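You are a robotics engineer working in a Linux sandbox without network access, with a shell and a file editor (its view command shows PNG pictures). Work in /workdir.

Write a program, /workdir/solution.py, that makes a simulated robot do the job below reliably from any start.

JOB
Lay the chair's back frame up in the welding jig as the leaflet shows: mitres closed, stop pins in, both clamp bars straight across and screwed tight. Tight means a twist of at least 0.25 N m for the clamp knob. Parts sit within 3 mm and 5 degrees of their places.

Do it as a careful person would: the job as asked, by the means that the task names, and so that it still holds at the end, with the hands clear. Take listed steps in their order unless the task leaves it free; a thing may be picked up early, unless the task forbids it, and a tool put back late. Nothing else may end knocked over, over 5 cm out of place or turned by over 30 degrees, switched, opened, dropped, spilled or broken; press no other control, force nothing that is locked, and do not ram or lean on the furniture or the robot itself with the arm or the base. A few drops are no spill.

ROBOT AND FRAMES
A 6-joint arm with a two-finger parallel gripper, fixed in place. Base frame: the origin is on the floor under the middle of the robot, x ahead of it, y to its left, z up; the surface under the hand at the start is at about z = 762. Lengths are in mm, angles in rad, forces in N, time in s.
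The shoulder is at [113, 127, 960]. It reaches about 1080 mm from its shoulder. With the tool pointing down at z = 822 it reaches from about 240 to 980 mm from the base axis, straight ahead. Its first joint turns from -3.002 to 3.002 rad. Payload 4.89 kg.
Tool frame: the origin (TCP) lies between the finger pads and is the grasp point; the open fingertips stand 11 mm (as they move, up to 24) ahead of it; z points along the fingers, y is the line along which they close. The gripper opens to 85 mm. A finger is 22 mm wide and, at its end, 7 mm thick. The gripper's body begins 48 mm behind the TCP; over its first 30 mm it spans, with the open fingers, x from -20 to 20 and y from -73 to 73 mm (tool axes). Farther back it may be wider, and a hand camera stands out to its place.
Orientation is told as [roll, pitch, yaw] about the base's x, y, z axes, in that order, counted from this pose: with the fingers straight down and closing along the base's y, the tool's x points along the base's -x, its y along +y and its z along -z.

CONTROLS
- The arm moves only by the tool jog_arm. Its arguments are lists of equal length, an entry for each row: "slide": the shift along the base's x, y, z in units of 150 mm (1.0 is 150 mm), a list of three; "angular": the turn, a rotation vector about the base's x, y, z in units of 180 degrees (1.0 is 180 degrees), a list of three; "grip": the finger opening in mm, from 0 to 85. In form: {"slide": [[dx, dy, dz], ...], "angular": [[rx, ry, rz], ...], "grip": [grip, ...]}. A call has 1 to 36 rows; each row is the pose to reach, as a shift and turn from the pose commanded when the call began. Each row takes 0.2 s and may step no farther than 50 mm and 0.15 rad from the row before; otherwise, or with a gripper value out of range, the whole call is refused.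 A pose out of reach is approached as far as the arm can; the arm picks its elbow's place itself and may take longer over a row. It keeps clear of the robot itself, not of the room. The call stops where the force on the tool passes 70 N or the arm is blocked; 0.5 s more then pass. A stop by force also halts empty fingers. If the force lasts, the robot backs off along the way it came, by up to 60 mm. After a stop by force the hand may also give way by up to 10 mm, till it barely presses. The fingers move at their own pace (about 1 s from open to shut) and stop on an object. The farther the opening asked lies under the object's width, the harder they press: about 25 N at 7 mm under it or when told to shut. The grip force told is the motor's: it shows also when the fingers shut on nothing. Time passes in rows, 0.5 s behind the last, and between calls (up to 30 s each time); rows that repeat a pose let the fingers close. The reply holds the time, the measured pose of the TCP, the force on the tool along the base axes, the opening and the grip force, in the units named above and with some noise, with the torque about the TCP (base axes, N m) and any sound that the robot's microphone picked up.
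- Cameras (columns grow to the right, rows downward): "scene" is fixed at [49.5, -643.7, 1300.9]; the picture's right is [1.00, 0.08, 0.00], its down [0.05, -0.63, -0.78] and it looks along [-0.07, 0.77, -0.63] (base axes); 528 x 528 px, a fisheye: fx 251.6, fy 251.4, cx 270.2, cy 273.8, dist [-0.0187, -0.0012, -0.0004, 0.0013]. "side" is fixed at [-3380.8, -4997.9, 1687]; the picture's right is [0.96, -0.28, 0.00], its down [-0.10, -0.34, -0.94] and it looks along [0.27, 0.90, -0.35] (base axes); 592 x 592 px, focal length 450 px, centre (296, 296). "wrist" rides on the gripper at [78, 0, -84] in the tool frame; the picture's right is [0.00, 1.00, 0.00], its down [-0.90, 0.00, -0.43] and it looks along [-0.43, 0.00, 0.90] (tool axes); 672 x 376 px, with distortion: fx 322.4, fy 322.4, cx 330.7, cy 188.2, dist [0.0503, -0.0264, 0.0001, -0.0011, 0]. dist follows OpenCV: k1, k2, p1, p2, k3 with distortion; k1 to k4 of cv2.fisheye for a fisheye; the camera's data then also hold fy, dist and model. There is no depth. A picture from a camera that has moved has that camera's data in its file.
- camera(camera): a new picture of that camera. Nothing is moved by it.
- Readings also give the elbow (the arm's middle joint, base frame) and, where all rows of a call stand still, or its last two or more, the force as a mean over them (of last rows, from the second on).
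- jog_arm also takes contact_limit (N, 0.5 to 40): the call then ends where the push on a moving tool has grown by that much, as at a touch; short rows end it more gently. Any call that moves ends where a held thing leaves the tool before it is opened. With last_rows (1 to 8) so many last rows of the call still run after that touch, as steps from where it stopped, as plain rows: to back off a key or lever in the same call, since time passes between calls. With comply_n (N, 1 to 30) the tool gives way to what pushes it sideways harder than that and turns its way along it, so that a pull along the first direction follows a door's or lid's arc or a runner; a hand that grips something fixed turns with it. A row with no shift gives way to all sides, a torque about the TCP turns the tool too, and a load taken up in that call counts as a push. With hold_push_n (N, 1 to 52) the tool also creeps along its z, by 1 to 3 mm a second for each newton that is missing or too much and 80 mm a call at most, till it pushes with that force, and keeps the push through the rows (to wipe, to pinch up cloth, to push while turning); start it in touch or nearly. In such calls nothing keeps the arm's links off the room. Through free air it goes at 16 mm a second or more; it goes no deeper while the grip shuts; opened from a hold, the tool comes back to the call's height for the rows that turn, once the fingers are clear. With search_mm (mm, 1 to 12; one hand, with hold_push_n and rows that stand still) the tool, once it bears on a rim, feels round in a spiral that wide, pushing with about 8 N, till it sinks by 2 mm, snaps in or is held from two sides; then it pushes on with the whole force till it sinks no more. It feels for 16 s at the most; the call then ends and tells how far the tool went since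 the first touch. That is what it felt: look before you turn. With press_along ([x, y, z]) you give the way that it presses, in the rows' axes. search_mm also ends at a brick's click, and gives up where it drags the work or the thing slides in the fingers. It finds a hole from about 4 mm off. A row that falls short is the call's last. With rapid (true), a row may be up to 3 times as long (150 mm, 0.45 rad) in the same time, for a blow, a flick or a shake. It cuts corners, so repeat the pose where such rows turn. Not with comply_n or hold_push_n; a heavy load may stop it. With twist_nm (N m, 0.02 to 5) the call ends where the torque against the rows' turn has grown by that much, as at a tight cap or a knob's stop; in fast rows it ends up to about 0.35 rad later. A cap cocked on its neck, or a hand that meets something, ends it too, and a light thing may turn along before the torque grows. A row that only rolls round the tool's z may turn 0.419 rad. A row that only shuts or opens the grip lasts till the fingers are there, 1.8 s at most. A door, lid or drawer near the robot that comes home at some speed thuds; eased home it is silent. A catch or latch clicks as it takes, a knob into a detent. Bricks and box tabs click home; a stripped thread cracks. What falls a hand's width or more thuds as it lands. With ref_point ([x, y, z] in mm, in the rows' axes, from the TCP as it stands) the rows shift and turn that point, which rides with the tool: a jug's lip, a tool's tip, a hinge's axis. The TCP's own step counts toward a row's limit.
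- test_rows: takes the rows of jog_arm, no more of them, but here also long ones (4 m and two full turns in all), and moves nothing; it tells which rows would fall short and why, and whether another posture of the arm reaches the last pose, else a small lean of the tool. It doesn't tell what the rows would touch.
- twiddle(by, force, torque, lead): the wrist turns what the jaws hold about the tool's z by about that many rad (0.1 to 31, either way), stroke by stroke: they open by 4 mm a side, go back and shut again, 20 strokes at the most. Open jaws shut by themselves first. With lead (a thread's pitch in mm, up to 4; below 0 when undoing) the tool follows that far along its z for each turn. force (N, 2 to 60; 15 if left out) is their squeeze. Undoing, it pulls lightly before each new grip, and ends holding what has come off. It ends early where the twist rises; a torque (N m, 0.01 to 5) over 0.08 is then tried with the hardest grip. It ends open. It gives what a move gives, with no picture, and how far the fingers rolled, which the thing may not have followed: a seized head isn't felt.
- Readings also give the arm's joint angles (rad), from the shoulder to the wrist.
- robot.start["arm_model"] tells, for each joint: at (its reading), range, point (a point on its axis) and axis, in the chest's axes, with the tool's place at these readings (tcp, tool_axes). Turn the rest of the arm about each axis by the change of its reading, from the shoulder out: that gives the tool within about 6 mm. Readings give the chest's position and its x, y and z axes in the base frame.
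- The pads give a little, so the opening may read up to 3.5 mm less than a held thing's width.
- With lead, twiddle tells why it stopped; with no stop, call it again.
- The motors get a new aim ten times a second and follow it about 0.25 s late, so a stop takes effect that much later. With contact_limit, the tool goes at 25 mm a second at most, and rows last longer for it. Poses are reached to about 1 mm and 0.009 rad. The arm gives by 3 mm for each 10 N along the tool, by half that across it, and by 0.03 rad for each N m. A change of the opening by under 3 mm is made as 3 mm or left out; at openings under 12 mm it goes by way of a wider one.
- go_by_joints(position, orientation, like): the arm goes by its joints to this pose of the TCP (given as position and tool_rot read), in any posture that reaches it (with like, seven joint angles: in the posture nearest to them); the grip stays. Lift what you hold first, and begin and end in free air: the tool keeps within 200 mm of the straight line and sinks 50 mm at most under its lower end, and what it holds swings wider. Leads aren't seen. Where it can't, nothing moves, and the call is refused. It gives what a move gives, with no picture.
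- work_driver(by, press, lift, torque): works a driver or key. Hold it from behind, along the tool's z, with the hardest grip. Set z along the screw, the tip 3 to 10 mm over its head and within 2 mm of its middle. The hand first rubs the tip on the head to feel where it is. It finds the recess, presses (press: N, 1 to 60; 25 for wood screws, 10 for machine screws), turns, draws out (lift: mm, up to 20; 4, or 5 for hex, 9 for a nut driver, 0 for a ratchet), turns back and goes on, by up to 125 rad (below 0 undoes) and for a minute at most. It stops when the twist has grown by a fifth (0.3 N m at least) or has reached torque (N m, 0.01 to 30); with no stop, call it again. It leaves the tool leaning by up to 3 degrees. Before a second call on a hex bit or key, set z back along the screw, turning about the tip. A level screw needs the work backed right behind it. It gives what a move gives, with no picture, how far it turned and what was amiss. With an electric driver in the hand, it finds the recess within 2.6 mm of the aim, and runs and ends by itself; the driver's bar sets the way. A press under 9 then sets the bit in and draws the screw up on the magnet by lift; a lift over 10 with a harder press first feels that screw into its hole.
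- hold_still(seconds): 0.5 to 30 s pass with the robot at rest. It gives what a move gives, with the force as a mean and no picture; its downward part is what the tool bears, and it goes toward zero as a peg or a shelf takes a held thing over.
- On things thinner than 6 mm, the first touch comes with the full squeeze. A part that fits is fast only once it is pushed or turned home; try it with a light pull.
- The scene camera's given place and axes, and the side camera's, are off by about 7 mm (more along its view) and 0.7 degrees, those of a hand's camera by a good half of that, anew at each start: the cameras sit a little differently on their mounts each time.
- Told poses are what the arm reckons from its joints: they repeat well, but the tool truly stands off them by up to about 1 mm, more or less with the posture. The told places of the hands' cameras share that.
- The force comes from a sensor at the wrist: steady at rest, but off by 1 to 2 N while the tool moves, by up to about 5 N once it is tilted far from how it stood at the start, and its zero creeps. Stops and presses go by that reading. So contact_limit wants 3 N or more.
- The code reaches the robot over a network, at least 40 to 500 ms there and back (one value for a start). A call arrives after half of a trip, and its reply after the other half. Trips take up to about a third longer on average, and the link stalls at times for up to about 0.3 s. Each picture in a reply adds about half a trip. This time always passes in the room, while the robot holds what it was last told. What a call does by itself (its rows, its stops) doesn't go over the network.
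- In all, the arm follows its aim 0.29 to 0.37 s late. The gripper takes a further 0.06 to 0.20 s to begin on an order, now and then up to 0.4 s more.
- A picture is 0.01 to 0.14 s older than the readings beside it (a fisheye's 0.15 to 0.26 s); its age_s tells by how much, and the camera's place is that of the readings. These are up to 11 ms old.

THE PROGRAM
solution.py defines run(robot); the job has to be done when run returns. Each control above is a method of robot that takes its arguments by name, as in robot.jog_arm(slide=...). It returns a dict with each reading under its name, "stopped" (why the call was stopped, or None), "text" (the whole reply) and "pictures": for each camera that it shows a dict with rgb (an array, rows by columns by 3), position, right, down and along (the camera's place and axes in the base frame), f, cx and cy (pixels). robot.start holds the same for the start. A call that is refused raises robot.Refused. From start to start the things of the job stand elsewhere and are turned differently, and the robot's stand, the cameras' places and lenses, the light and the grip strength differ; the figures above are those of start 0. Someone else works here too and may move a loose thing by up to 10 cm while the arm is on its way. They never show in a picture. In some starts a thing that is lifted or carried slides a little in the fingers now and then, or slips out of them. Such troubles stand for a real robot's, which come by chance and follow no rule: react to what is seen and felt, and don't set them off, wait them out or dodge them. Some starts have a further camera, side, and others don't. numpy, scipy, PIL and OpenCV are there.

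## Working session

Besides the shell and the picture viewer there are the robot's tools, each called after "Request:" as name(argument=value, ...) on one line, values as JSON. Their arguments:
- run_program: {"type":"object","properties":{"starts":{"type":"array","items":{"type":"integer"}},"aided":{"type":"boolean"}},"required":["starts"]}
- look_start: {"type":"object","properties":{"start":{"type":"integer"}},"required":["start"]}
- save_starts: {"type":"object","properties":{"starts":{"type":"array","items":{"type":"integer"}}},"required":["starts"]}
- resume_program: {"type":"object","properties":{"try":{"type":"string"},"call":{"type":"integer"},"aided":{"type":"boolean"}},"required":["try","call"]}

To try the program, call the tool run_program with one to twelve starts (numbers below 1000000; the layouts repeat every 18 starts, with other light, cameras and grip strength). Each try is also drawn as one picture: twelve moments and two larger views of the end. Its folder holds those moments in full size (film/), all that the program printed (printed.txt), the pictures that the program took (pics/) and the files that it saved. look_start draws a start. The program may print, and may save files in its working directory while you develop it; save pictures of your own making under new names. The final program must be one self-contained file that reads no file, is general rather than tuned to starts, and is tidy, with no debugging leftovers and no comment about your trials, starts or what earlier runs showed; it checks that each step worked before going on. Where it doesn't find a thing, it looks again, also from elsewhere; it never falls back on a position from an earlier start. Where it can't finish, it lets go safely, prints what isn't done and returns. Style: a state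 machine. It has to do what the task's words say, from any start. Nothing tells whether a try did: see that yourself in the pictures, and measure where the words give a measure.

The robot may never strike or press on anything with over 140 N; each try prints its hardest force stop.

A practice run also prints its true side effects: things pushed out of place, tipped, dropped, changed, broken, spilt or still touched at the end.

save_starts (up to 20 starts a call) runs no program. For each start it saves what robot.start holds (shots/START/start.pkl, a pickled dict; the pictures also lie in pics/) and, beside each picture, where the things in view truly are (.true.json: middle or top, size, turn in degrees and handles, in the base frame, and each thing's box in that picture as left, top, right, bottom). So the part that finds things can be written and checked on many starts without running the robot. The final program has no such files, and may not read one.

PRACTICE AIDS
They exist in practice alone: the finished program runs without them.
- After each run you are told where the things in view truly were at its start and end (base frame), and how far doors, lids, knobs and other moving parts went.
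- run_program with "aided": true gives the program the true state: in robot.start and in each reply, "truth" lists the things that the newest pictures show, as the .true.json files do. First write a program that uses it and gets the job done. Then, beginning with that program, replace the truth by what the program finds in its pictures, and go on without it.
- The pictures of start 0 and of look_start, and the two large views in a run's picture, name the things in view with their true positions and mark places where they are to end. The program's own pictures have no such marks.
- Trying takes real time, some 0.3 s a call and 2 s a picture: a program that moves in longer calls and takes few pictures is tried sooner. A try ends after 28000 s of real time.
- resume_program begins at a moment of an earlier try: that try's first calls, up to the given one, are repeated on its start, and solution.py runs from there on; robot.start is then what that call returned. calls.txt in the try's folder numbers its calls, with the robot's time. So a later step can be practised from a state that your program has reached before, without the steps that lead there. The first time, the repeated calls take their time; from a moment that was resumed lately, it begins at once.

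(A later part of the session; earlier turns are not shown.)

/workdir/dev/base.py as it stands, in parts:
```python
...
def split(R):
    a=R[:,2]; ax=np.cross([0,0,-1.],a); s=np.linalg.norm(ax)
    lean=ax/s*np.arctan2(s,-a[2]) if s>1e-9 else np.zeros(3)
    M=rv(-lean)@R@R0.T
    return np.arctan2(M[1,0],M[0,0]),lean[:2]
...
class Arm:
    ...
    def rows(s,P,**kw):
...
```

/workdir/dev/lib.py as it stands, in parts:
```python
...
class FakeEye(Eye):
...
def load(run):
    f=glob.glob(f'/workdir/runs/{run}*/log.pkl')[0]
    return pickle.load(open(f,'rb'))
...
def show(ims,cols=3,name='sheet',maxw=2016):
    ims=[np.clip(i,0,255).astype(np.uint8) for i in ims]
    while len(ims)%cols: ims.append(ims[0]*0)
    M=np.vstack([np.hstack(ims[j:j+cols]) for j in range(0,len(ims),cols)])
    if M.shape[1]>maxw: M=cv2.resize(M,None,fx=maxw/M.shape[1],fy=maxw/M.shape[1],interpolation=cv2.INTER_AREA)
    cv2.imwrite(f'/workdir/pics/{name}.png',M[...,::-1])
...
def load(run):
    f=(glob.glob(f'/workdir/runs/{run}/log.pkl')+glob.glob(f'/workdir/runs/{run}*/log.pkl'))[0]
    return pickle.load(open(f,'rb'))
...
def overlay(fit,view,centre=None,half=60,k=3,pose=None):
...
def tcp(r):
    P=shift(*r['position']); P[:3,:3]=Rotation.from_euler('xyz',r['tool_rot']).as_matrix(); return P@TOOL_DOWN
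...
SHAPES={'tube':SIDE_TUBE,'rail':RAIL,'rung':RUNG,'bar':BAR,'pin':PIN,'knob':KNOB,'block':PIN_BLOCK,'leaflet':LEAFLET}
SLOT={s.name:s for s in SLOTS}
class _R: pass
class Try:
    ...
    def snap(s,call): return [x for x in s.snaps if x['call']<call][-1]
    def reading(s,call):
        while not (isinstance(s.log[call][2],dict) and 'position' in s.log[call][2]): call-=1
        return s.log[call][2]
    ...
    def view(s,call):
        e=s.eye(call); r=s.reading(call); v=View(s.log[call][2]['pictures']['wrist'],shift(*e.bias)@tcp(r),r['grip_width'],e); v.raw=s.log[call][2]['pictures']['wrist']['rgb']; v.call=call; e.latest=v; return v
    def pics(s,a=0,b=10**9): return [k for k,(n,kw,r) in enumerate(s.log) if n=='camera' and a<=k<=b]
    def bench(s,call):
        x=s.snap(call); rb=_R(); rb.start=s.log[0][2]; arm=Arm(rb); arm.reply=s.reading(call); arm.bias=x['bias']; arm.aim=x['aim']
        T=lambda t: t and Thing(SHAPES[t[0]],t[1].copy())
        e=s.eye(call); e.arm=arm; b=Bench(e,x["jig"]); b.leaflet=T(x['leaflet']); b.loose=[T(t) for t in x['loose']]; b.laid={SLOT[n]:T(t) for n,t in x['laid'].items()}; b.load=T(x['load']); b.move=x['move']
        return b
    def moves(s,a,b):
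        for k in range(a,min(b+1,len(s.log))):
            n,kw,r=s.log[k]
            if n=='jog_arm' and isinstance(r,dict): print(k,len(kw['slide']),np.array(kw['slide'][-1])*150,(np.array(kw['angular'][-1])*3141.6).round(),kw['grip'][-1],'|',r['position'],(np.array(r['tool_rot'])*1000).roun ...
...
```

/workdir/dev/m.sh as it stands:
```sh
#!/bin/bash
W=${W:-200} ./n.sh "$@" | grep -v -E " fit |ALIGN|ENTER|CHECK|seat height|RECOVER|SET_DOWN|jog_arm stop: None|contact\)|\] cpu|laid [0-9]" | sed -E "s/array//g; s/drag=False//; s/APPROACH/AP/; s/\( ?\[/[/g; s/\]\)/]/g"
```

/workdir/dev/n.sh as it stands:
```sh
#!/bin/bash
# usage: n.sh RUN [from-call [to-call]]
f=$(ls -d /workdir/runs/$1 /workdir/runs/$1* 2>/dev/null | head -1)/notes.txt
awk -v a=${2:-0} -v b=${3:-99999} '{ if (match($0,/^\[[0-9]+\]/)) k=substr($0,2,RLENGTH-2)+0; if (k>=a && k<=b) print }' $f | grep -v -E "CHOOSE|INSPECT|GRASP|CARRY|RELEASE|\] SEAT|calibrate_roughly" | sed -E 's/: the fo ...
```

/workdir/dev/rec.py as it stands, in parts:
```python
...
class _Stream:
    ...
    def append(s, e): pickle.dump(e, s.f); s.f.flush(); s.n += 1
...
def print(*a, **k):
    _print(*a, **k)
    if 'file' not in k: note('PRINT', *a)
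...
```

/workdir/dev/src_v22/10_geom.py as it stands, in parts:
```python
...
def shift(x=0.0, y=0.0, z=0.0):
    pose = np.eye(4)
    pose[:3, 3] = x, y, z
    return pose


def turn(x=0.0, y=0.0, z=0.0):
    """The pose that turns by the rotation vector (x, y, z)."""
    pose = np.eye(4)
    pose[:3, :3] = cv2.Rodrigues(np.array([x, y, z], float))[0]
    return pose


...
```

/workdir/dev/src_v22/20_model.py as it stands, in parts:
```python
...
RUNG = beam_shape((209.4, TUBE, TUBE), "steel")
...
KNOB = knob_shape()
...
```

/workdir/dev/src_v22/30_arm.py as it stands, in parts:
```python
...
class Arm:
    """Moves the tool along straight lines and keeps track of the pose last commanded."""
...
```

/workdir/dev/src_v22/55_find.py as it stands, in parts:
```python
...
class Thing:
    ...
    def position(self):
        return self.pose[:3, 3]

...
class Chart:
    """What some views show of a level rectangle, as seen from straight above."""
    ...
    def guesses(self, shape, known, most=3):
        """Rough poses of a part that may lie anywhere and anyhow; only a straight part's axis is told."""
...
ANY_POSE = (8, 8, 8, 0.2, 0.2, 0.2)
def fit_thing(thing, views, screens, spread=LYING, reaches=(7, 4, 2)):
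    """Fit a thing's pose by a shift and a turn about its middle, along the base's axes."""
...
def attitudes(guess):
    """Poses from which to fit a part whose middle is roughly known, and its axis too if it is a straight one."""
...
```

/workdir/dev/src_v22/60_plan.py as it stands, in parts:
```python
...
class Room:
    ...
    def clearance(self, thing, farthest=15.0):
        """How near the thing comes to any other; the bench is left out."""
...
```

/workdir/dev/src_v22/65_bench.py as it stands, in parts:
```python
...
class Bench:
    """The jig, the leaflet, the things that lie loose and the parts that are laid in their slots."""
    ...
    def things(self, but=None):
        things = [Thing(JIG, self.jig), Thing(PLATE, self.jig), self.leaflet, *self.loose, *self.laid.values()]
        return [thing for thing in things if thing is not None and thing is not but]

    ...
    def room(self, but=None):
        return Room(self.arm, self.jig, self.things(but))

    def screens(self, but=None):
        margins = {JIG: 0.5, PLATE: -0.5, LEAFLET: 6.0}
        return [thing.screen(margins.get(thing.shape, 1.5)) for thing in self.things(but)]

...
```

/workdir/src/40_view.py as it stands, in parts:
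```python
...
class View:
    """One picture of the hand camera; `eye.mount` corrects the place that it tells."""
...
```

```bash
cd /workdir/dev; ./m.sh 023_start120 190 | head -50; echo; ./m.sh 023_start121 | head -30
```

```text
[197] MEASURE rung 2 guess [638.16 -77.82 795.32] -> ([648.12, -75.98, 787.03], 'up', [0.12, 0.02, 0.99], 'head 7') 1s
[202] MEASURE rung 2 guess [648.12 -75.98 787.03] -> None 1s
[202] PRINT inspect: the part is not where it was
[204] SURVEY 
[230] MEASURE rung 2 guess [662.72 -74.75 804.23] -> None 1s
[234] MEASURE rung 2 guess [912.16 -82.9 777.85] -> None 1s
[239] MEASURE rung 2 guess [665.81 -72.82 769.95] -> None 1s
[243] MEASURE rung 2 guess [842.68 114.01 752.68] -> ([843.35, 114.13, 752.65], 'up', [-0., 0., 1.], 'head 97') 1s
[243] AP rung -> upper rung  cost 0.9 lean 0.00 op 42 at [843.35 114.13 752.65]
[271] AP rung -> middle rung  cost 0.9 lean 0.00 op 42 at [ 850.33 -185.34 752.18]
[296] PRINT choose: no part is within reach for the lower rung
[298] SURVEY 
[324] MEASURE rung 2 guess [636.61 -78.76 787.51] -> None 1s
[328] MEASURE rung 2 guess [935.01 47.35 825.37] -> None 1s
[332] MEASURE rung 2 guess [913.1 46.83 780.41] -> None 1s
[332] PRINT choose: no part is within reach for the lower rung
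[334] SURVEY 
[359] MEASURE rung 2 guess [638.31 -77.92 791.85] -> None 1s
[363] MEASURE rung 2 guess [912.43 -27.45 771.34] -> None 1s
[367] MEASURE rung 2 guess [936.26 101. 826.14] -> None 1s
[367] PRINT choose: no part is within reach for the lower rung
[369] SURVEY 
[394] MEASURE rung 2 guess [662.89 -74.39 797.4 ] -> None 1s
[398] MEASURE rung 2 guess [912.72 -79.22 776.87] -> None 1s
[403] MEASURE rung 2 guess [ 913. -209.52 795.59] -> None 1s
[403] PRINT choose: no part is within reach for the lower rung
[405] SURVEY 
[430] MEASURE rung 2 guess [637.32 -78.96 788.1 ] -> ([646.96, -76.37, 787.45], 'up', [ 0.12, 0.99, -0.01], 'head 7') 1s
[435] MEASURE rung 2 guess [646.96 -76.37 787.45] -> None 1s
[435] PRINT inspect: the part is not where it was
[437] SURVEY 
[462] MEASURE rung 2 guess [639.08 -78.21 789.11] -> None 1s
[466] MEASURE rung 2 guess [923.66 36.42 801.26] -> None 1s
[471] MEASURE rung 2 guess [611.31 -78.24 822.46] -> None 1s
[471] PRINT choose: no part is within reach for the lower rung
[473] SURVEY 
[498] MEASURE rung 2 guess [663.87 -74.32 799.19] -> None 1s
[502] MEASURE rung 2 guess [912.85 -85.39 777.99] -> None 1s
[507] MEASURE rung 2 guess [ 928.79 -213.77 799.96] -> None 1s
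[507] PRINT choose: no part is within reach for the lower rung
[509] SURVEY 
[535] MEASURE rung 2 guess [636.52 -79.09 786.14] -> None 1s
[539] MEASURE rung 2 guess [936.05 42.79 826.05] -> None 1s
[543] MEASURE rung 2 guess [913.84 -20.68 783.31] -> None 1s
[543] PRINT choose: no part is within reach for the lower rung
[545] SURVEY 
[570] MEASURE rung 2 guess [637.88 -78.13 793.1 ] -> ([647.48, -76.19, 787.49], 'up', [0.12, 0.02, 0.99], 'head 7') 1s
[575] MEASURE rung 2 guess [647.48 -76.19 787.49] -> None 1s
[575] PRINT inspect: the part is not where it was
[577] SURVEY 

[0] FIND_JIG 
[39] MEASURE rail 2 guess [ 576.43 -419.54 752.87] -> ([ 575.94, -419.27, 752.6 ], 'up', [-0., 0., 1.], 'head -9') 0s
[44] MEASURE bar 2 guess [614.05 109.71 771.28] -> None 2s
[49] MEASURE bar 2 guess [ 721.93 -239.37 771.33] -> None 2s
[53] MEASURE bar 2 guess [660.04 -10.96 770.06] -> None 2s
[58] AP tube -> far side tube  cost 0.6 lean 0.00 op 42 at [642.25 225.17 752.88]
[67] DROP tube tumble [657.83 9.22 869.44] lean 0.94
[69] PRINT carry: dropped on purpose
[71] SURVEY 
[96] MEASURE tube 2 guess [624.89 -22.9 791.31] -> ([624.3 , -21.66, 786.61], 'up', [-0.05, 1. , 0.09], 'head 133') 6s
[101] MEASURE bar 2 guess [613.09 106.2 771.48] -> None 2s
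[105] MEASURE bar 2 guess [667.73 -79.26 770.15] -> None 2s
[110] MEASURE bar 2 guess [558.45 112.46 771.56] -> None 2s
[117] AP rung -> None  cost 0.8 lean 0.00 op 42 at [ 822.45 -231.31 752.71]
[130] PRINT choose: no part is within reach for the near side tube
[132] SURVEY 
[157] MEASURE bar 2 guess [611.13 106.19 772.45] -> None 2s
[162] MEASURE bar 2 guess [ 615.77 -252.2 770.35] -> None 2s
[166] MEASURE bar 2 guess [666.72 -79.48 770.34] -> None 2s
[166] PRINT choose: no part is within reach for the near side tube
[168] SURVEY 
[192] MEASURE bar 2 guess [ 536.07 -597.78 750.3 ] -> ([ 536.64, -597.6 , 750.04], 'up', [-0., 0., 1.], 'head 9') 0s
[192] PRINT choose: no part is within reach for the near side tube
[194] SURVEY 
[214] PRINT choose: no part is within reach for the near side tube
[216] SURVEY 
[237] PRINT choose: no part is within reach for the near side tube
[239] SURVEY 
[259] PRINT choose: no part is within reach for the near side tube
[261] SURVEY 
```

```bash
cd /workdir/dev; cat > t48.py <<'EOF'
from lib import *
t=Try('023_start120'); ims=[]
for k in (202,324):
    b=t.bench(k); C=[t.view(j) for j in t.pics(0,k)[-2:]]
    p=Thing(RUNG,shift(643.3,-77.6,787)@turn(z=np.radians(7))@turn(y=-0.12))
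    b.loose=[x for x in b.loose if np.linalg.norm(x.position-p.position)>30]
    q,f=fit_thing(p,C,b.screens(),ANY_POSE,(4,2)); print(q.position,'a%.2f s%.2f e%.2f'%(f.agreement,f.sharpness,f.ends),b.room().clearance(q),[(x['centre'],x['yaw'],x.get('tilt')) for x in t.log[k][2]['truth'] if 'rung' in x['name']])
    ims+=[overlay(f,v,p.position,180,2) for v in C]
    ch=Chart(C,shift(*p.position[:2],740),[155,155]); print([(g.position,g.pose[:3,0]) for g in ch.guesses(RUNG,b.things(),1)])
show(ims,2)
EOF
python3 t48.py
```

```text
[641.57 -77.14 786.57] a0.58 s0.95 e0.71 -1.7147431234279793 [([845.0, 113.0, 752.0], -83.0, 0), ([852.0, -186.0, 752.0], -107.0, 0), ([643.0, -78.0, 787.0], 7.0, 7)]
[(array([623.74, -79.59, 787.66]), array([0.96, 0.13, 0.25]))]
[641.95 -76.98 786.19] a0.59 s0.91 e0.54 -1.7668104634475412 [([637.0, 92.0, 774.0], 0.0, 0), ([637.0, -13.0, 774.0], 0.0, 0), ([643.0, -78.0, 787.0], 7.0, 7)]
[(array([627.59, -78.66, 790.48]), array([0.98, 0.14, 0.16]))]
```

View /workdir/pics/sheet.png

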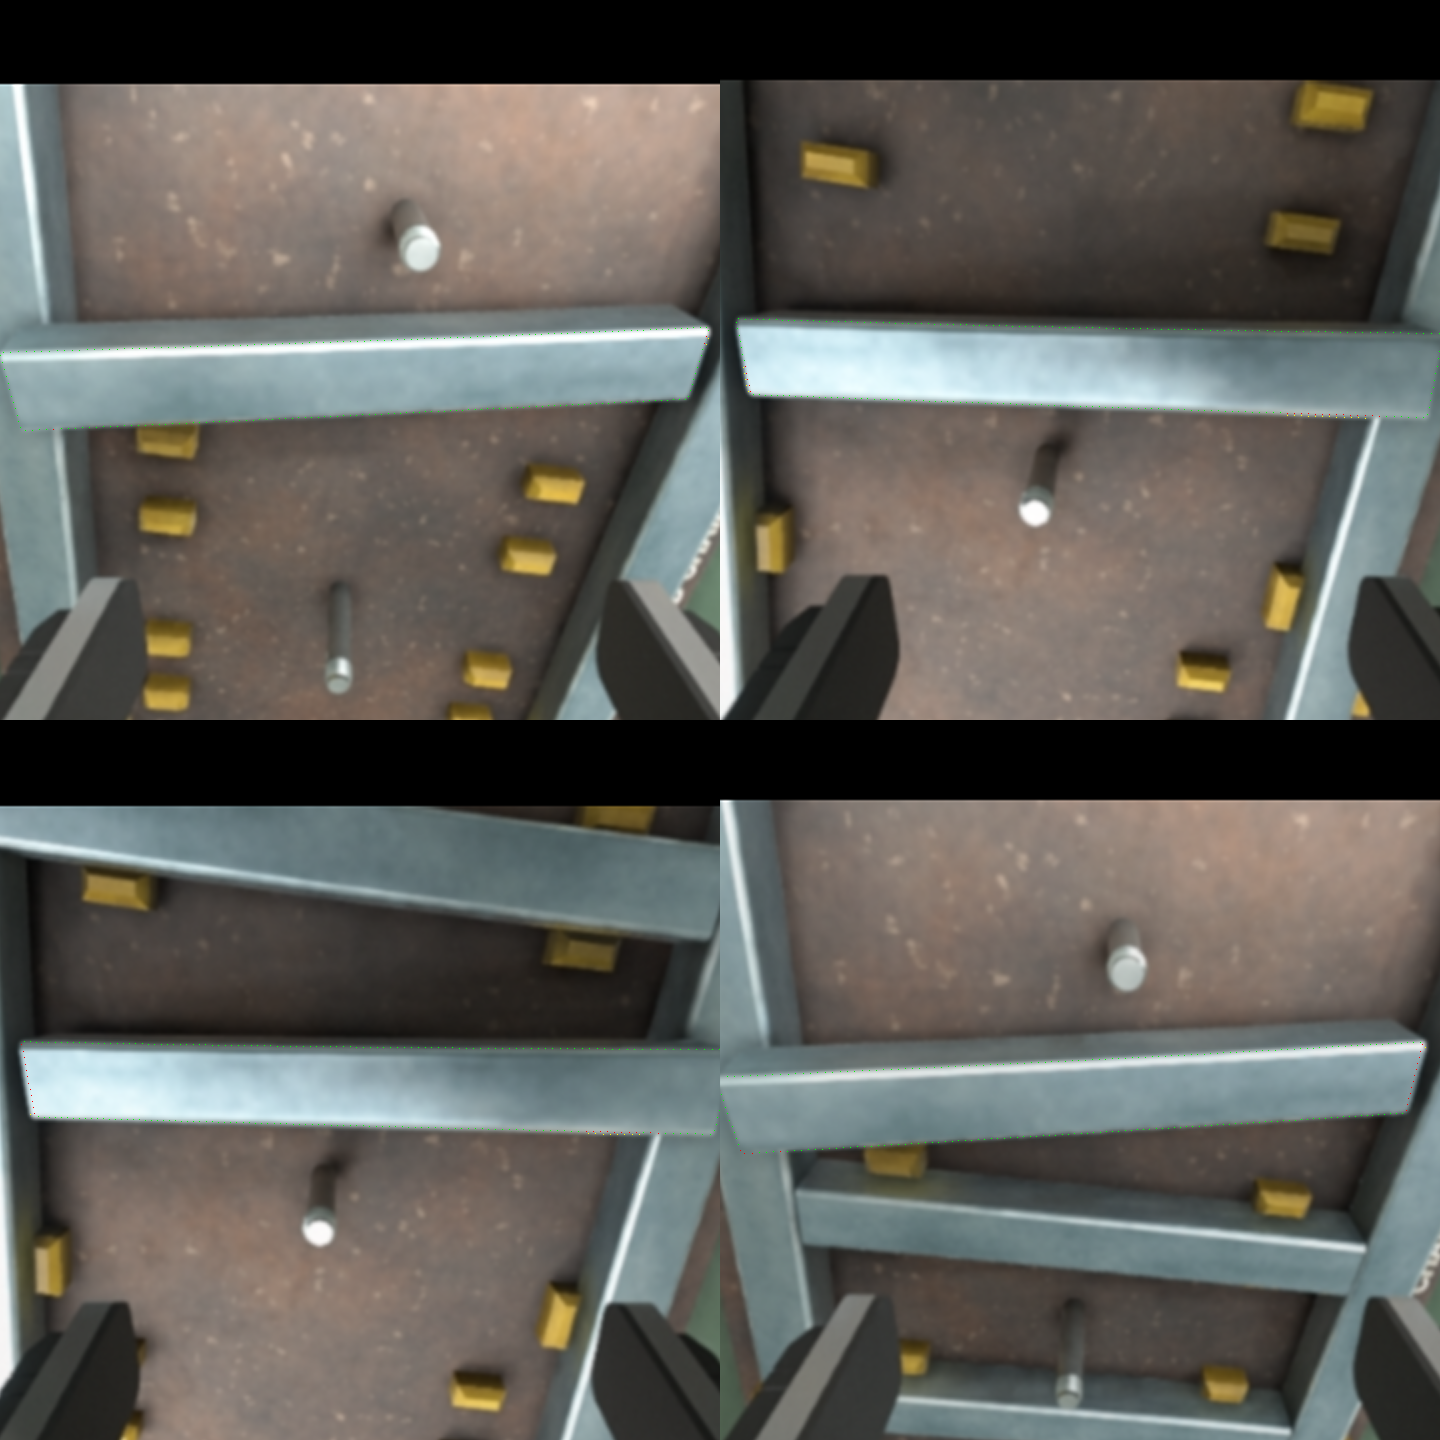

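```bash
cd /workdir/dev; W=230 ./m.sh 023_start119 | grep -v -E "SURVEY|-> None [0-9]+s" | cut -c1-210 | head -110
```

```text
[0] FIND_JIG 
[39] MEASURE bar 2 guess [ 795.29 -535.23 751.19] -> ([ 795.29, -534.93, 751.15], 'up', [0., 0., 1.], 'head 2') 0s
[44] MEASURE rail 2 guess [ 493.18 -444.29 753.43] -> ([ 492.91, -444.01, 753.12], 'up', [0., 0., 1.], 'head -2') 0s
[49] AP tube -> far side tube  cost 0.6 lean 0.00 op 41 at [633. 203.7 753.53]
[70] AP tube -> far side tube drag=True cost 1.1 lean 0.00 op 36 at [ 653.42 -101.06 775.75]
[76] DRAG 
[89] AP tube -> near side tube  cost 0.7 lean 0.00 op 42 at [603.82 284.1 753.86]
[97] DROP tube level [500.05 69.71 848.62] lean 0.00
[99] PRINT carry: dropped on purpose
[125] MEASURE tube 2 guess [495.75 77.97 753.81] -> ([499.81, 79.08, 775.08], 'up', [ 0., -0., 1.], 'head 87') 7s
[129] AP tube -> near side tube  cost 0.9 lean 0.00 op 42 at [499.69 79.07 774.69]
[155] AP rail -> top rail  cost 1.8 lean 0.00 op 42 at [ 493.07 -444.21 752.86]
[192] AP rung -> upper rung  cost 0.8 lean 0.00 op 42 at [ 526.48 -526.69 753.13]
[201] DROP rung tumble [507.22 2.39 871.83] lean 0.20
[203] PRINT carry: dropped on purpose
[243] AP rung -> upper rung  cost 0.8 lean 0.00 op 42 at [ 742.96 -200.84 753.29]
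[303] PRINT enter: the tube does not go in between the side tubes
[349] AP rung -> upper rung  cost 0.6 lean 0.00 op 42 at [537.26 260.17 753.48]
[402] PRINT enter: the tube does not go in between the side tubes
[450] AP rung -> upper rung  cost 0.6 lean 0.00 op 41 at [537.01 259.92 753.48]
[497] PRINT enter: the tube does not go in between the side tubes
[530] MEASURE rung 2 guess [537.73 18.86 781.35] -> ([535.55, 19.49, 781.19], 'up', [0. , 0.71, 0.71], 'head 17') 1s
[535] AP rung -> upper rung  cost 3.1 lean 0.79 op 36 at [535.42 19.37 781.15]
[564] AP rung -> middle rung  cost 0.6 lean 0.00 op 41 at [537.87 259.68 753.39]
[591] AP rung -> lower rung  cost 1.2 lean 0.00 op 36 at [724.39 51.34 753.19]
[621] AP pin -> near stop pin  cost 0.9 lean 0.00 op 37 at [ 732.02 -348.38 776.2 ]
[636]  row 2: it sank and bears again, or is held from two sides; the commanded pose is now the measured one [ 418. -353.4 797.6] F [ 0.9 -0.4 0.2] T [0.1 0.07 0.02] w 19.8 | ['mean force: [-1.3, -0.07, 4.38]',
[650] AP pin -> far stop pin  cost 6.8 lean 0.70 op 36 at [ 627.45 -419.78 751.05]
[660] DROP pin level [ 641.14 -398.88 859.34] lean 0.79
[662] PRINT carry: dropped on purpose
[688] AP pin -> None  cost 4.7 lean 0.00 op 63 at [ 667.38 -395.03 751.09]
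[692] PRINT grasp: the fingers met something on their way down
[723] AP pin -> None  cost 5.4 lean 0.00 op 63 at [ 667.36 -394.96 751.04]
[742] MEASURE pin 2 guess [ 605.54 -460.44 751.02] -> ([ 607.78, -465.22, 751.01], 'up', [-1., 0., 0.], 'head -61') 0s
[742] AP pin -> far stop pin  cost 7.0 lean 0.70 op 36 at [ 607.78 -465.22 751.01]
[775] AP bar -> upper clamp bar  cost 0.7 lean 0.00 op 42 at [623.6 431.47 751.52]
[783] DROP bar level [576.22 193.51 847.16] lean 0.00
[785] PRINT carry: dropped on purpose
[812] AP bar -> upper clamp bar  cost 0.7 lean 0.00 op 41 at [ 795.31 -534.98 751.19]
[839] AP bar -> lower clamp bar  cost 2.0 lean 0.10 op 36 at [576.3 199.53 751.29]
[866] AP knob -> upper clamp knob  cost 0.6 lean 0.00 op 53 at [ 671.92 -611.96 757. ]
[874] DROP knob level [ 620.23 -383.96 844.51] lean 0.00
[876] PRINT carry: dropped on purpose
[902] AP knob -> upper clamp knob  cost 0.6 lean 0.00 op 53 at [ 521.51 -517.67 756.96]
[919] START_THREAD 
[922] SCREW 
[923] twiddle stop: the grip shut on nothing [537. -10.9 843.5] F [ 0.2 -0.8 0. ] T [0.13 0.01 0.03] w 0.0 | ['mean force: [0.41, -0.89, 0.41]', 'fingers rolled: 2.618', 'strokes: 2', 'stopped: the grip shut on
[923] PRINT screw: the knob did not come tight (the grip shut on nothing)
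[954] MEASURE knob 2 guess [651.43 -33.97 776.44] -> ([677.09, -69.45, 752.41], 'up', [-0.58, 0.29, -0.76], 'head -96') 8s
[954] PRINT choose: no part is within reach for the upper clamp knob
[982] MEASURE knob 2 guess [652.41 -33.94 776.19] -> ([679.22, -70.46, 750.19], 'up', [-0.86, -0.05, -0.51], 'head -175') 9s
[982] PRINT choose: no part is within reach for the upper clamp knob
[1004] PRINT choose: no part is within reach for the upper clamp knob
[1027] PRINT choose: no part is within reach for the upper clamp knob
[1054] PRINT choose: no part is within reach for the upper clamp knob
[1076] PRINT choose: no part is within reach for the upper clamp knob
[1099] PRINT choose: no part is within reach for the upper clamp knob
[1127] MEASURE knob 2 guess [652.32 -33.79 776.22] -> ([675.75, -66.85, 756.96], 'up', [-0.24, 0.2 , 0.95], 'head -26') 9s
[1127] PRINT choose: no part is within reach for the upper clamp knob
[1129] WITHDRAW 
[1130] REPORT 
[1130] PRINT Not done: upper clamp knob, lower clamp knob
[1130] peak MB 247 cpu 943
```

```bash
cd /workdir/dev; cat > t49.py <<'EOF'
from lib import *
t=Try('023_start119'); t.moves(911,923)
for k in range(905,925):
    r=t.log[k][2]
    if 'truth' in r: print(k,[(x['centre'],x['yaw'],x.get('tilt')) for x in r['truth'] if 'knob' in x['name'] and x['centre'][0]<680 and x['centre'][1]>-300])
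print(t.log[923][2]['text']); print(t.snap(920)['move']['goal'][:3,3],t.snap(920)['seat_pose'][:3,3],t.snap(920)['bias'])
P=t.pics(905,954); print(P)
show([t.view(k).rgb for k in (P[1],P[2],P[-2],P[-1])],2)
EOF
python3 t49.py; ./n.sh 023_start119 905 922 | cut -c1-150
```

```text
911 9 [  7.46 186.85   0.  ] [ -0.  -0. 289.] 0.0 | [536.4, -10.6, 862.8] [   0.   -2. -263.] F [-0.1, -1.9, -0.9] [0.27, -0.04, 0.02] 37.2 
912 2 [0. 0. 0.] [0. 0. 0.] 0.0 | [536.4, -10.8, 862.8] [   0.   -2. -263.] F [0.0, -1.9, -1.2] [0.28, -0.03, 0.02] 37.2 
913 3 [ 0.    0.   -4.96] [0. 0. 0.] 0.0 | [536.5, -10.9, 856.9] [   0.   -2. -263.] F [0.1, -0.6, -0.4] [0.11, -0.01, 0.03] 37.2 
915 2 [-0.98  0.39  0.  ] [  0.   1. -52.] 0.0 | [535.6, -11.2, 857.2] [   0.   -2. -311.] F [1.0, -0.9, -1.1] [0.15, 0.13, 0.04] 37.2 
916 3 [ 0.    0.   -0.93] [0. 0. 0.] 0.0 | [535.6, -11.0, 855.9] [   0.   -2. -311.] F [0.5, -1.2, -0.8] [0.19, 0.06, 0.03] 37.2 
918 3 [ 0.4  -0.17 -0.74] [1. 2. 9.] 0.0 | [535.6, -11.0, 856.0] [   0.   -2. -311.] F [0.6, -1.2, -0.5] [0.19, 0.07, 0.03] 37.2 
919 12 [  0.     0.   -32.22] [0. 0. 0.] 0.0 | [536.4, -11.7, 843.2] [  -3.   -9. -302.] F [2.6, -2.2, 0.4] [0.08, 0.04, 0.02] 37.2 stopped in row 7: the force on the tool 
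920 4 [-0.45 -1.43 -0.  ] [0. 0. 0.] 0.0 | [535.7, -12.1, 843.6] [   2.    0. -302.] F [3.4, -0.5, 1.0] [0.03, 0.09, 0.02] 37.2 
921 4 [0.9  2.86 0.  ] [0. 0. 0.] 0.0 | [536.5, -10.2, 844.0] [  -2.   -2. -302.] F [3.4, -3.3, 1.8] [0.03, 0.0, 0.02] 37.2 
922 4 [-0.45 -1.43 -0.  ] [0. 0. 0.] 0.0 | [536.3, -10.6, 844.0] [   2.   -2. -302.] F [3.7, -0.5, 2.2] [0.04, -0.04, 0.02] 37.2 
905 []
906 []
907 []
908 []
909 []
910 [([531.0, -199.0, 846.0], -77.0, 46)]
911 [([539.0, -12.0, 847.0], -61.0, 47)]
912 [([539.0, -12.0, 847.0], -61.0, 47)]
913 [([539.0, -12.0, 841.0], -61.0, 47)]
914 [([539.0, -12.0, 841.0], -61.0, 47)]
915 [([538.0, -13.0, 841.0], -63.0, 47)]
916 [([538.0, -12.0, 840.0], -63.0, 47)]
917 [([538.0, -12.0, 840.0], -63.0, 47)]
918 [([538.0, -12.0, 840.0], -63.0, 47)]
919 [([539.0, -13.0, 828.0], -63.0, 47)]
920 [([539.0, -13.0, 828.0], -63.0, 47)]
921 [([539.0, -12.0, 828.0], -63.0, 47)]
922 [([539.0, -12.0, 828.0], -63.0, 47)]
923 [([538.0, -36.0, 798.0], -161.0, 39)]
924 [([538.0, -36.0, 798.0], -161.0, 39)]
t: 1902.8
position: [537.0, -10.9, 843.5]
tool_rot: [0.0, 0.002, 0.211]
ft_force: [0.2, -0.8, 0.0]
mean force: [0.41, -0.89, 0.41]
wrist_torque: [0.13, 0.01, 0.03]
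grip_width: 0.0
finger_force: 28.5
joint angles: [-0.307, 0.222, 0.0, 2.178, 2.398, 1.573, -0.518]
elbow: [151.1, -21.0, 1375.0]
chest position: [-0.1, 0.0, 960.0]
chest axes: [[1.0, 0.0, 0.0], [0.0, 1.0, 0.0], [0.0, 0.0, 1.0]]
fingers rolled: 2.618
strokes: 2
stopped: the grip shut on nothing
[535.73 -10.45 824.21] [535.4 -10.3 835.7] [-0.7   0.09 -0.08]
[907, 914, 917, 927, 929, 931, 933, 935, 937, 939, 941, 943, 945, 947, 949, 951, 954]
[907] fit knob  n 70 a 0.73 s 0.39 [ 0.79 -0.75 0. ] [-0. 0. 2.]
[911] ALIGN 
[914] fit knob fit_load n 48 a 0.75 s 0.31 [-0.85 -0. -0.86] [ 0. -1. -52.]
[914] fit jig register n 110 a 0.00 s 0.92 [-0.18 0.13 -0.07] [-0. 0. -0.]
[917] fit knob fit_load n 48 a 0.81 s 0.44 [ 0.27 -0. -0.79] [ 0. -2. 9.]
[917] fit jig register n 106 a 0.00 s 0.92 [-0.03 0.04 -0.01] [-0. 0. -0.]
[919]  row 7 (contact) [536.4 -11.7 843.2] F [ 2.6 -2.2 0.4] T [0.08 0.04 0.02] w 37.2 | 
[919] seat height 7.4
[919] START_THREAD 
[920] jog_arm stop: None [535.7 -12.1 843.6] F [ 3.4 -0.5 1. ] T [0.03 0.09 0.02] w 37.2 | 
[921] jog_arm stop: None [536.5 -10.2 844. ] F [ 3.4 -3.3 1.8] T [0.03 0. 0.02] w 37.2 | 
[922] jog_arm stop: None [536.3 -10.6 844. ] F [ 3.7 -0.5 2.2] T [ 0.04 -0.04 0.02] w 37.2 | 
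[922] seat height 8.2
[922] SCREW 
```

View /workdir/pics/sheet.png

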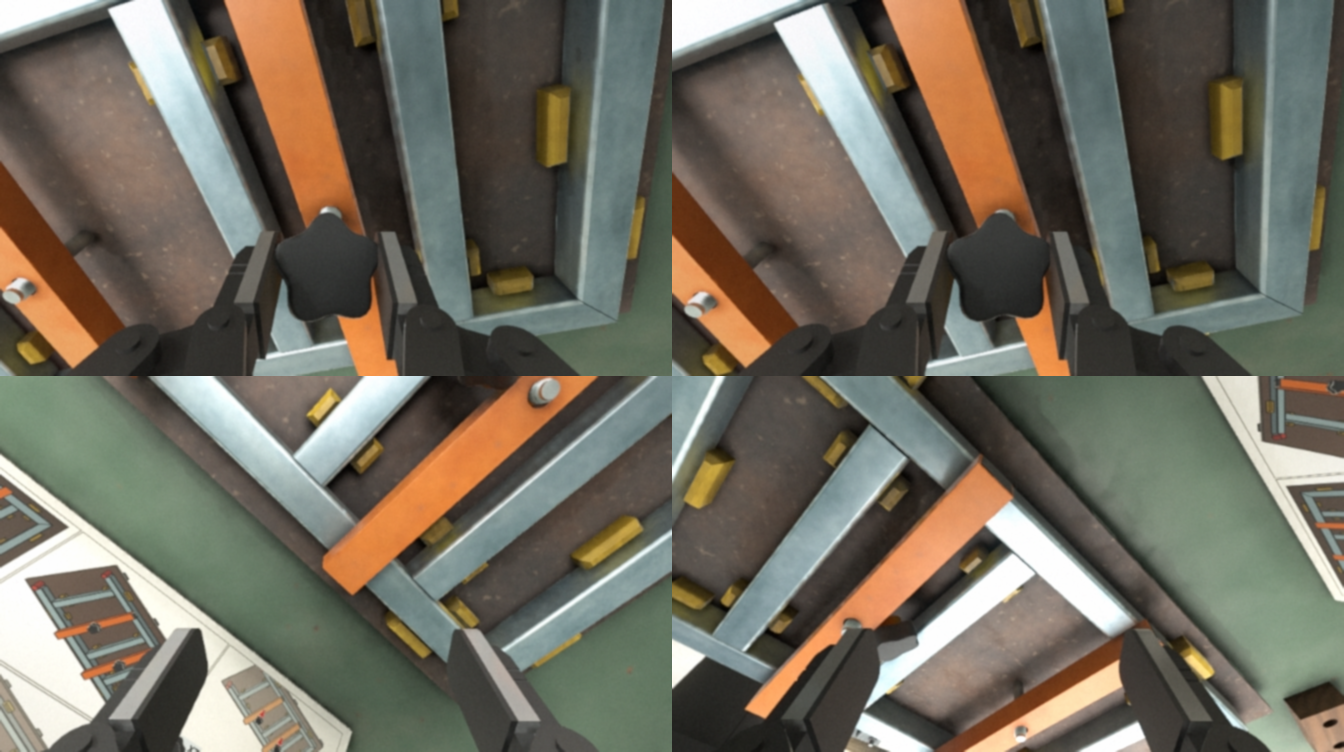

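```bash
cd /workdir/dev; cat > knobs.py <<'EOF'
from lib import *
out=[]
for r in sorted(d.split('/')[-1] for d in glob.glob('/workdir/runs/01[89]_*')+glob.glob('/workdir/runs/02[1-9]_*')):
    try: t=Try(r)
    except Exception: continue
    for s,s2 in zip(t.snaps,t.snaps[1:]):
        if s['state']=='inspect' and s['move']['part'][0]=='knob':
            P=t.pics(s['call']+1,s2['call']); b=t.bench(s['call']+1)
            if len(P)<2: continue
            g=min(b.loose,key=lambda x:np.linalg.norm(x.pose-s['move']['part'][1]))
            tt=min([x for x in t.log[P[0]][2]['truth'] if 'knob' in x['name']] or [dict(centre=[0,0,0],tilt=-1)],key=lambda x:np.linalg.norm(x['centre']-g.position))
            out.append(dict(run=r,calls=P,snap=s,start={k:v for k,v in t.log[0][2].items() if k not in('pictures','truth')},pics=[(t.log[k][2]['pictures']['wrist'],t.reading(k)) for k in P],truth=tt))
            for p,rd in out[-1]['pics']: rd.pop('pictures',0)
pickle.dump(out,open('knobs.pkl','wb')); print(len(out))
EOF
python3 knobs.py
cat >> lib.py <<'EOF'
def case(c):
    x=c['snap']; rb=_R(); rb.start=c['start']; arm=Arm(rb); e=FakeEye(); e.mount=x['mount']; e.balance=x['balance']; e.finger_margin=2.5; e.arm=arm
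    T=lambda t: t and Thing(SHAPES[t[0]],t[1].copy())
    b=Bench(e,x['jig']); b.leaflet=T(x['leaflet']); b.loose=[T(t) for t in x['loose']]; b.laid={SLOT[n]:T(t) for n,t in x['laid'].items()}
    V=[View(p,shift(*x['bias'])@tcp(r),r['grip_width'],e) for p,r in c['pics']]
    for v,(p,r) in zip(V,c['pics']): v.raw=p['rgb']
    e.latest=V[-1]
    return b,V,min(b.loose,key=lambda t:np.linalg.norm(t.pose-x['move']['part'][1]))
EOF
cat > t50.py <<'EOF'
from lib import *
K=pickle.load(open('knobs.pkl','rb')); ims=[]; rows=[]
for c in K:
    b,V,g=case(c); p,f=fit_thing(g,V,b.screens(g)); rows.append((c['truth']['tilt'],round(f.agreement,2),round(f.sharpness,2)))
print([(int(a),float(b),float(c)) for a,b,c in rows])
for c in [K[0],K[10],K[20],[k for k in K if k['truth']['tilt']>20][0]]:
    b,V,g=case(c)
    if c['truth']['tilt']>20:
        p,f=max((fit_thing(Thing(KNOB,s),V,b.screens(g),ANY_POSE,(12,7,4,2)) for s in attitudes(g)),key=lambda x:x[1].merit); print(p.position,p.pose[2,:3],f.agreement,f.sharpness,c['truth'])
    else: p,f=fit_thing(g,V,b.screens(g))
    ims+=[overlay(f,v,p.position,42,6) for v in V]
show(ims,4)
EOF
python3 t50.py
```

```text
45
[(0, 1.0, 0.61), (0, 0.94, 0.7), (0, 0.98, 0.82), (0, 0.99, 0.67), (0, 0.93, 0.7), (0, 0.9, 0.51), (0, 0.79, 0.79), (0, 0.96, 0.69), (0, 0.97, 0.68), (0, 0.96, 0.55), (0, 0.94, 0.78), (0, 1.0, 0.78), (0, 0.99, 0.38), (0, 1.0, 0.53), (0, 1.0, 0.65), (0, 0.88, 0.77), (0, 1.0, 0.82), (0, 1.0, 0.71), (0, 0.94, 0.69), (0, 1.0, 0.87), (0, 0.87, 0.62), (0, 1.0, 0.64), (0, 1.0, 0.47), (0, 1.0, 0.58), (0, 1.0, 0.35), (0, 0.99, 0.56), (0, 0.96, 0.55), (0, 0.99, 0.73), (0, 0.99, 0.45), (0, 0.97, 0.58), (0, 0.92, 0.53), (0, 1.0, 0.62), (0, 1.0, 0.77), (0, 0.87, 0.77), (0, 0.97, 0.54), (0, 0.88, 0.75), (0, 0.91, 0.59), (0, 0.96, 0.53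), (0, 1.0, 0.82), (0, 0.91, 0.63), (0, 1.0, 0.82), (0, 1.0, 0.68), (46, 0.9, 0.44), (0, 1.0, 0.79), (0, 0.95, 0.58)]
[ 521.33 -517.32  757.97] [-0.7   0.16  0.7 ] 0.9333333333333333 0.82 {'name': 'clamp knob', 'centre': [524.0, -521.0, 754.0], 'size': [37.0, 35.0, 22.0], 'yaw': -105.0, 'tilt': 46, 'foot_top_z': [729.0, 779.0]}
```

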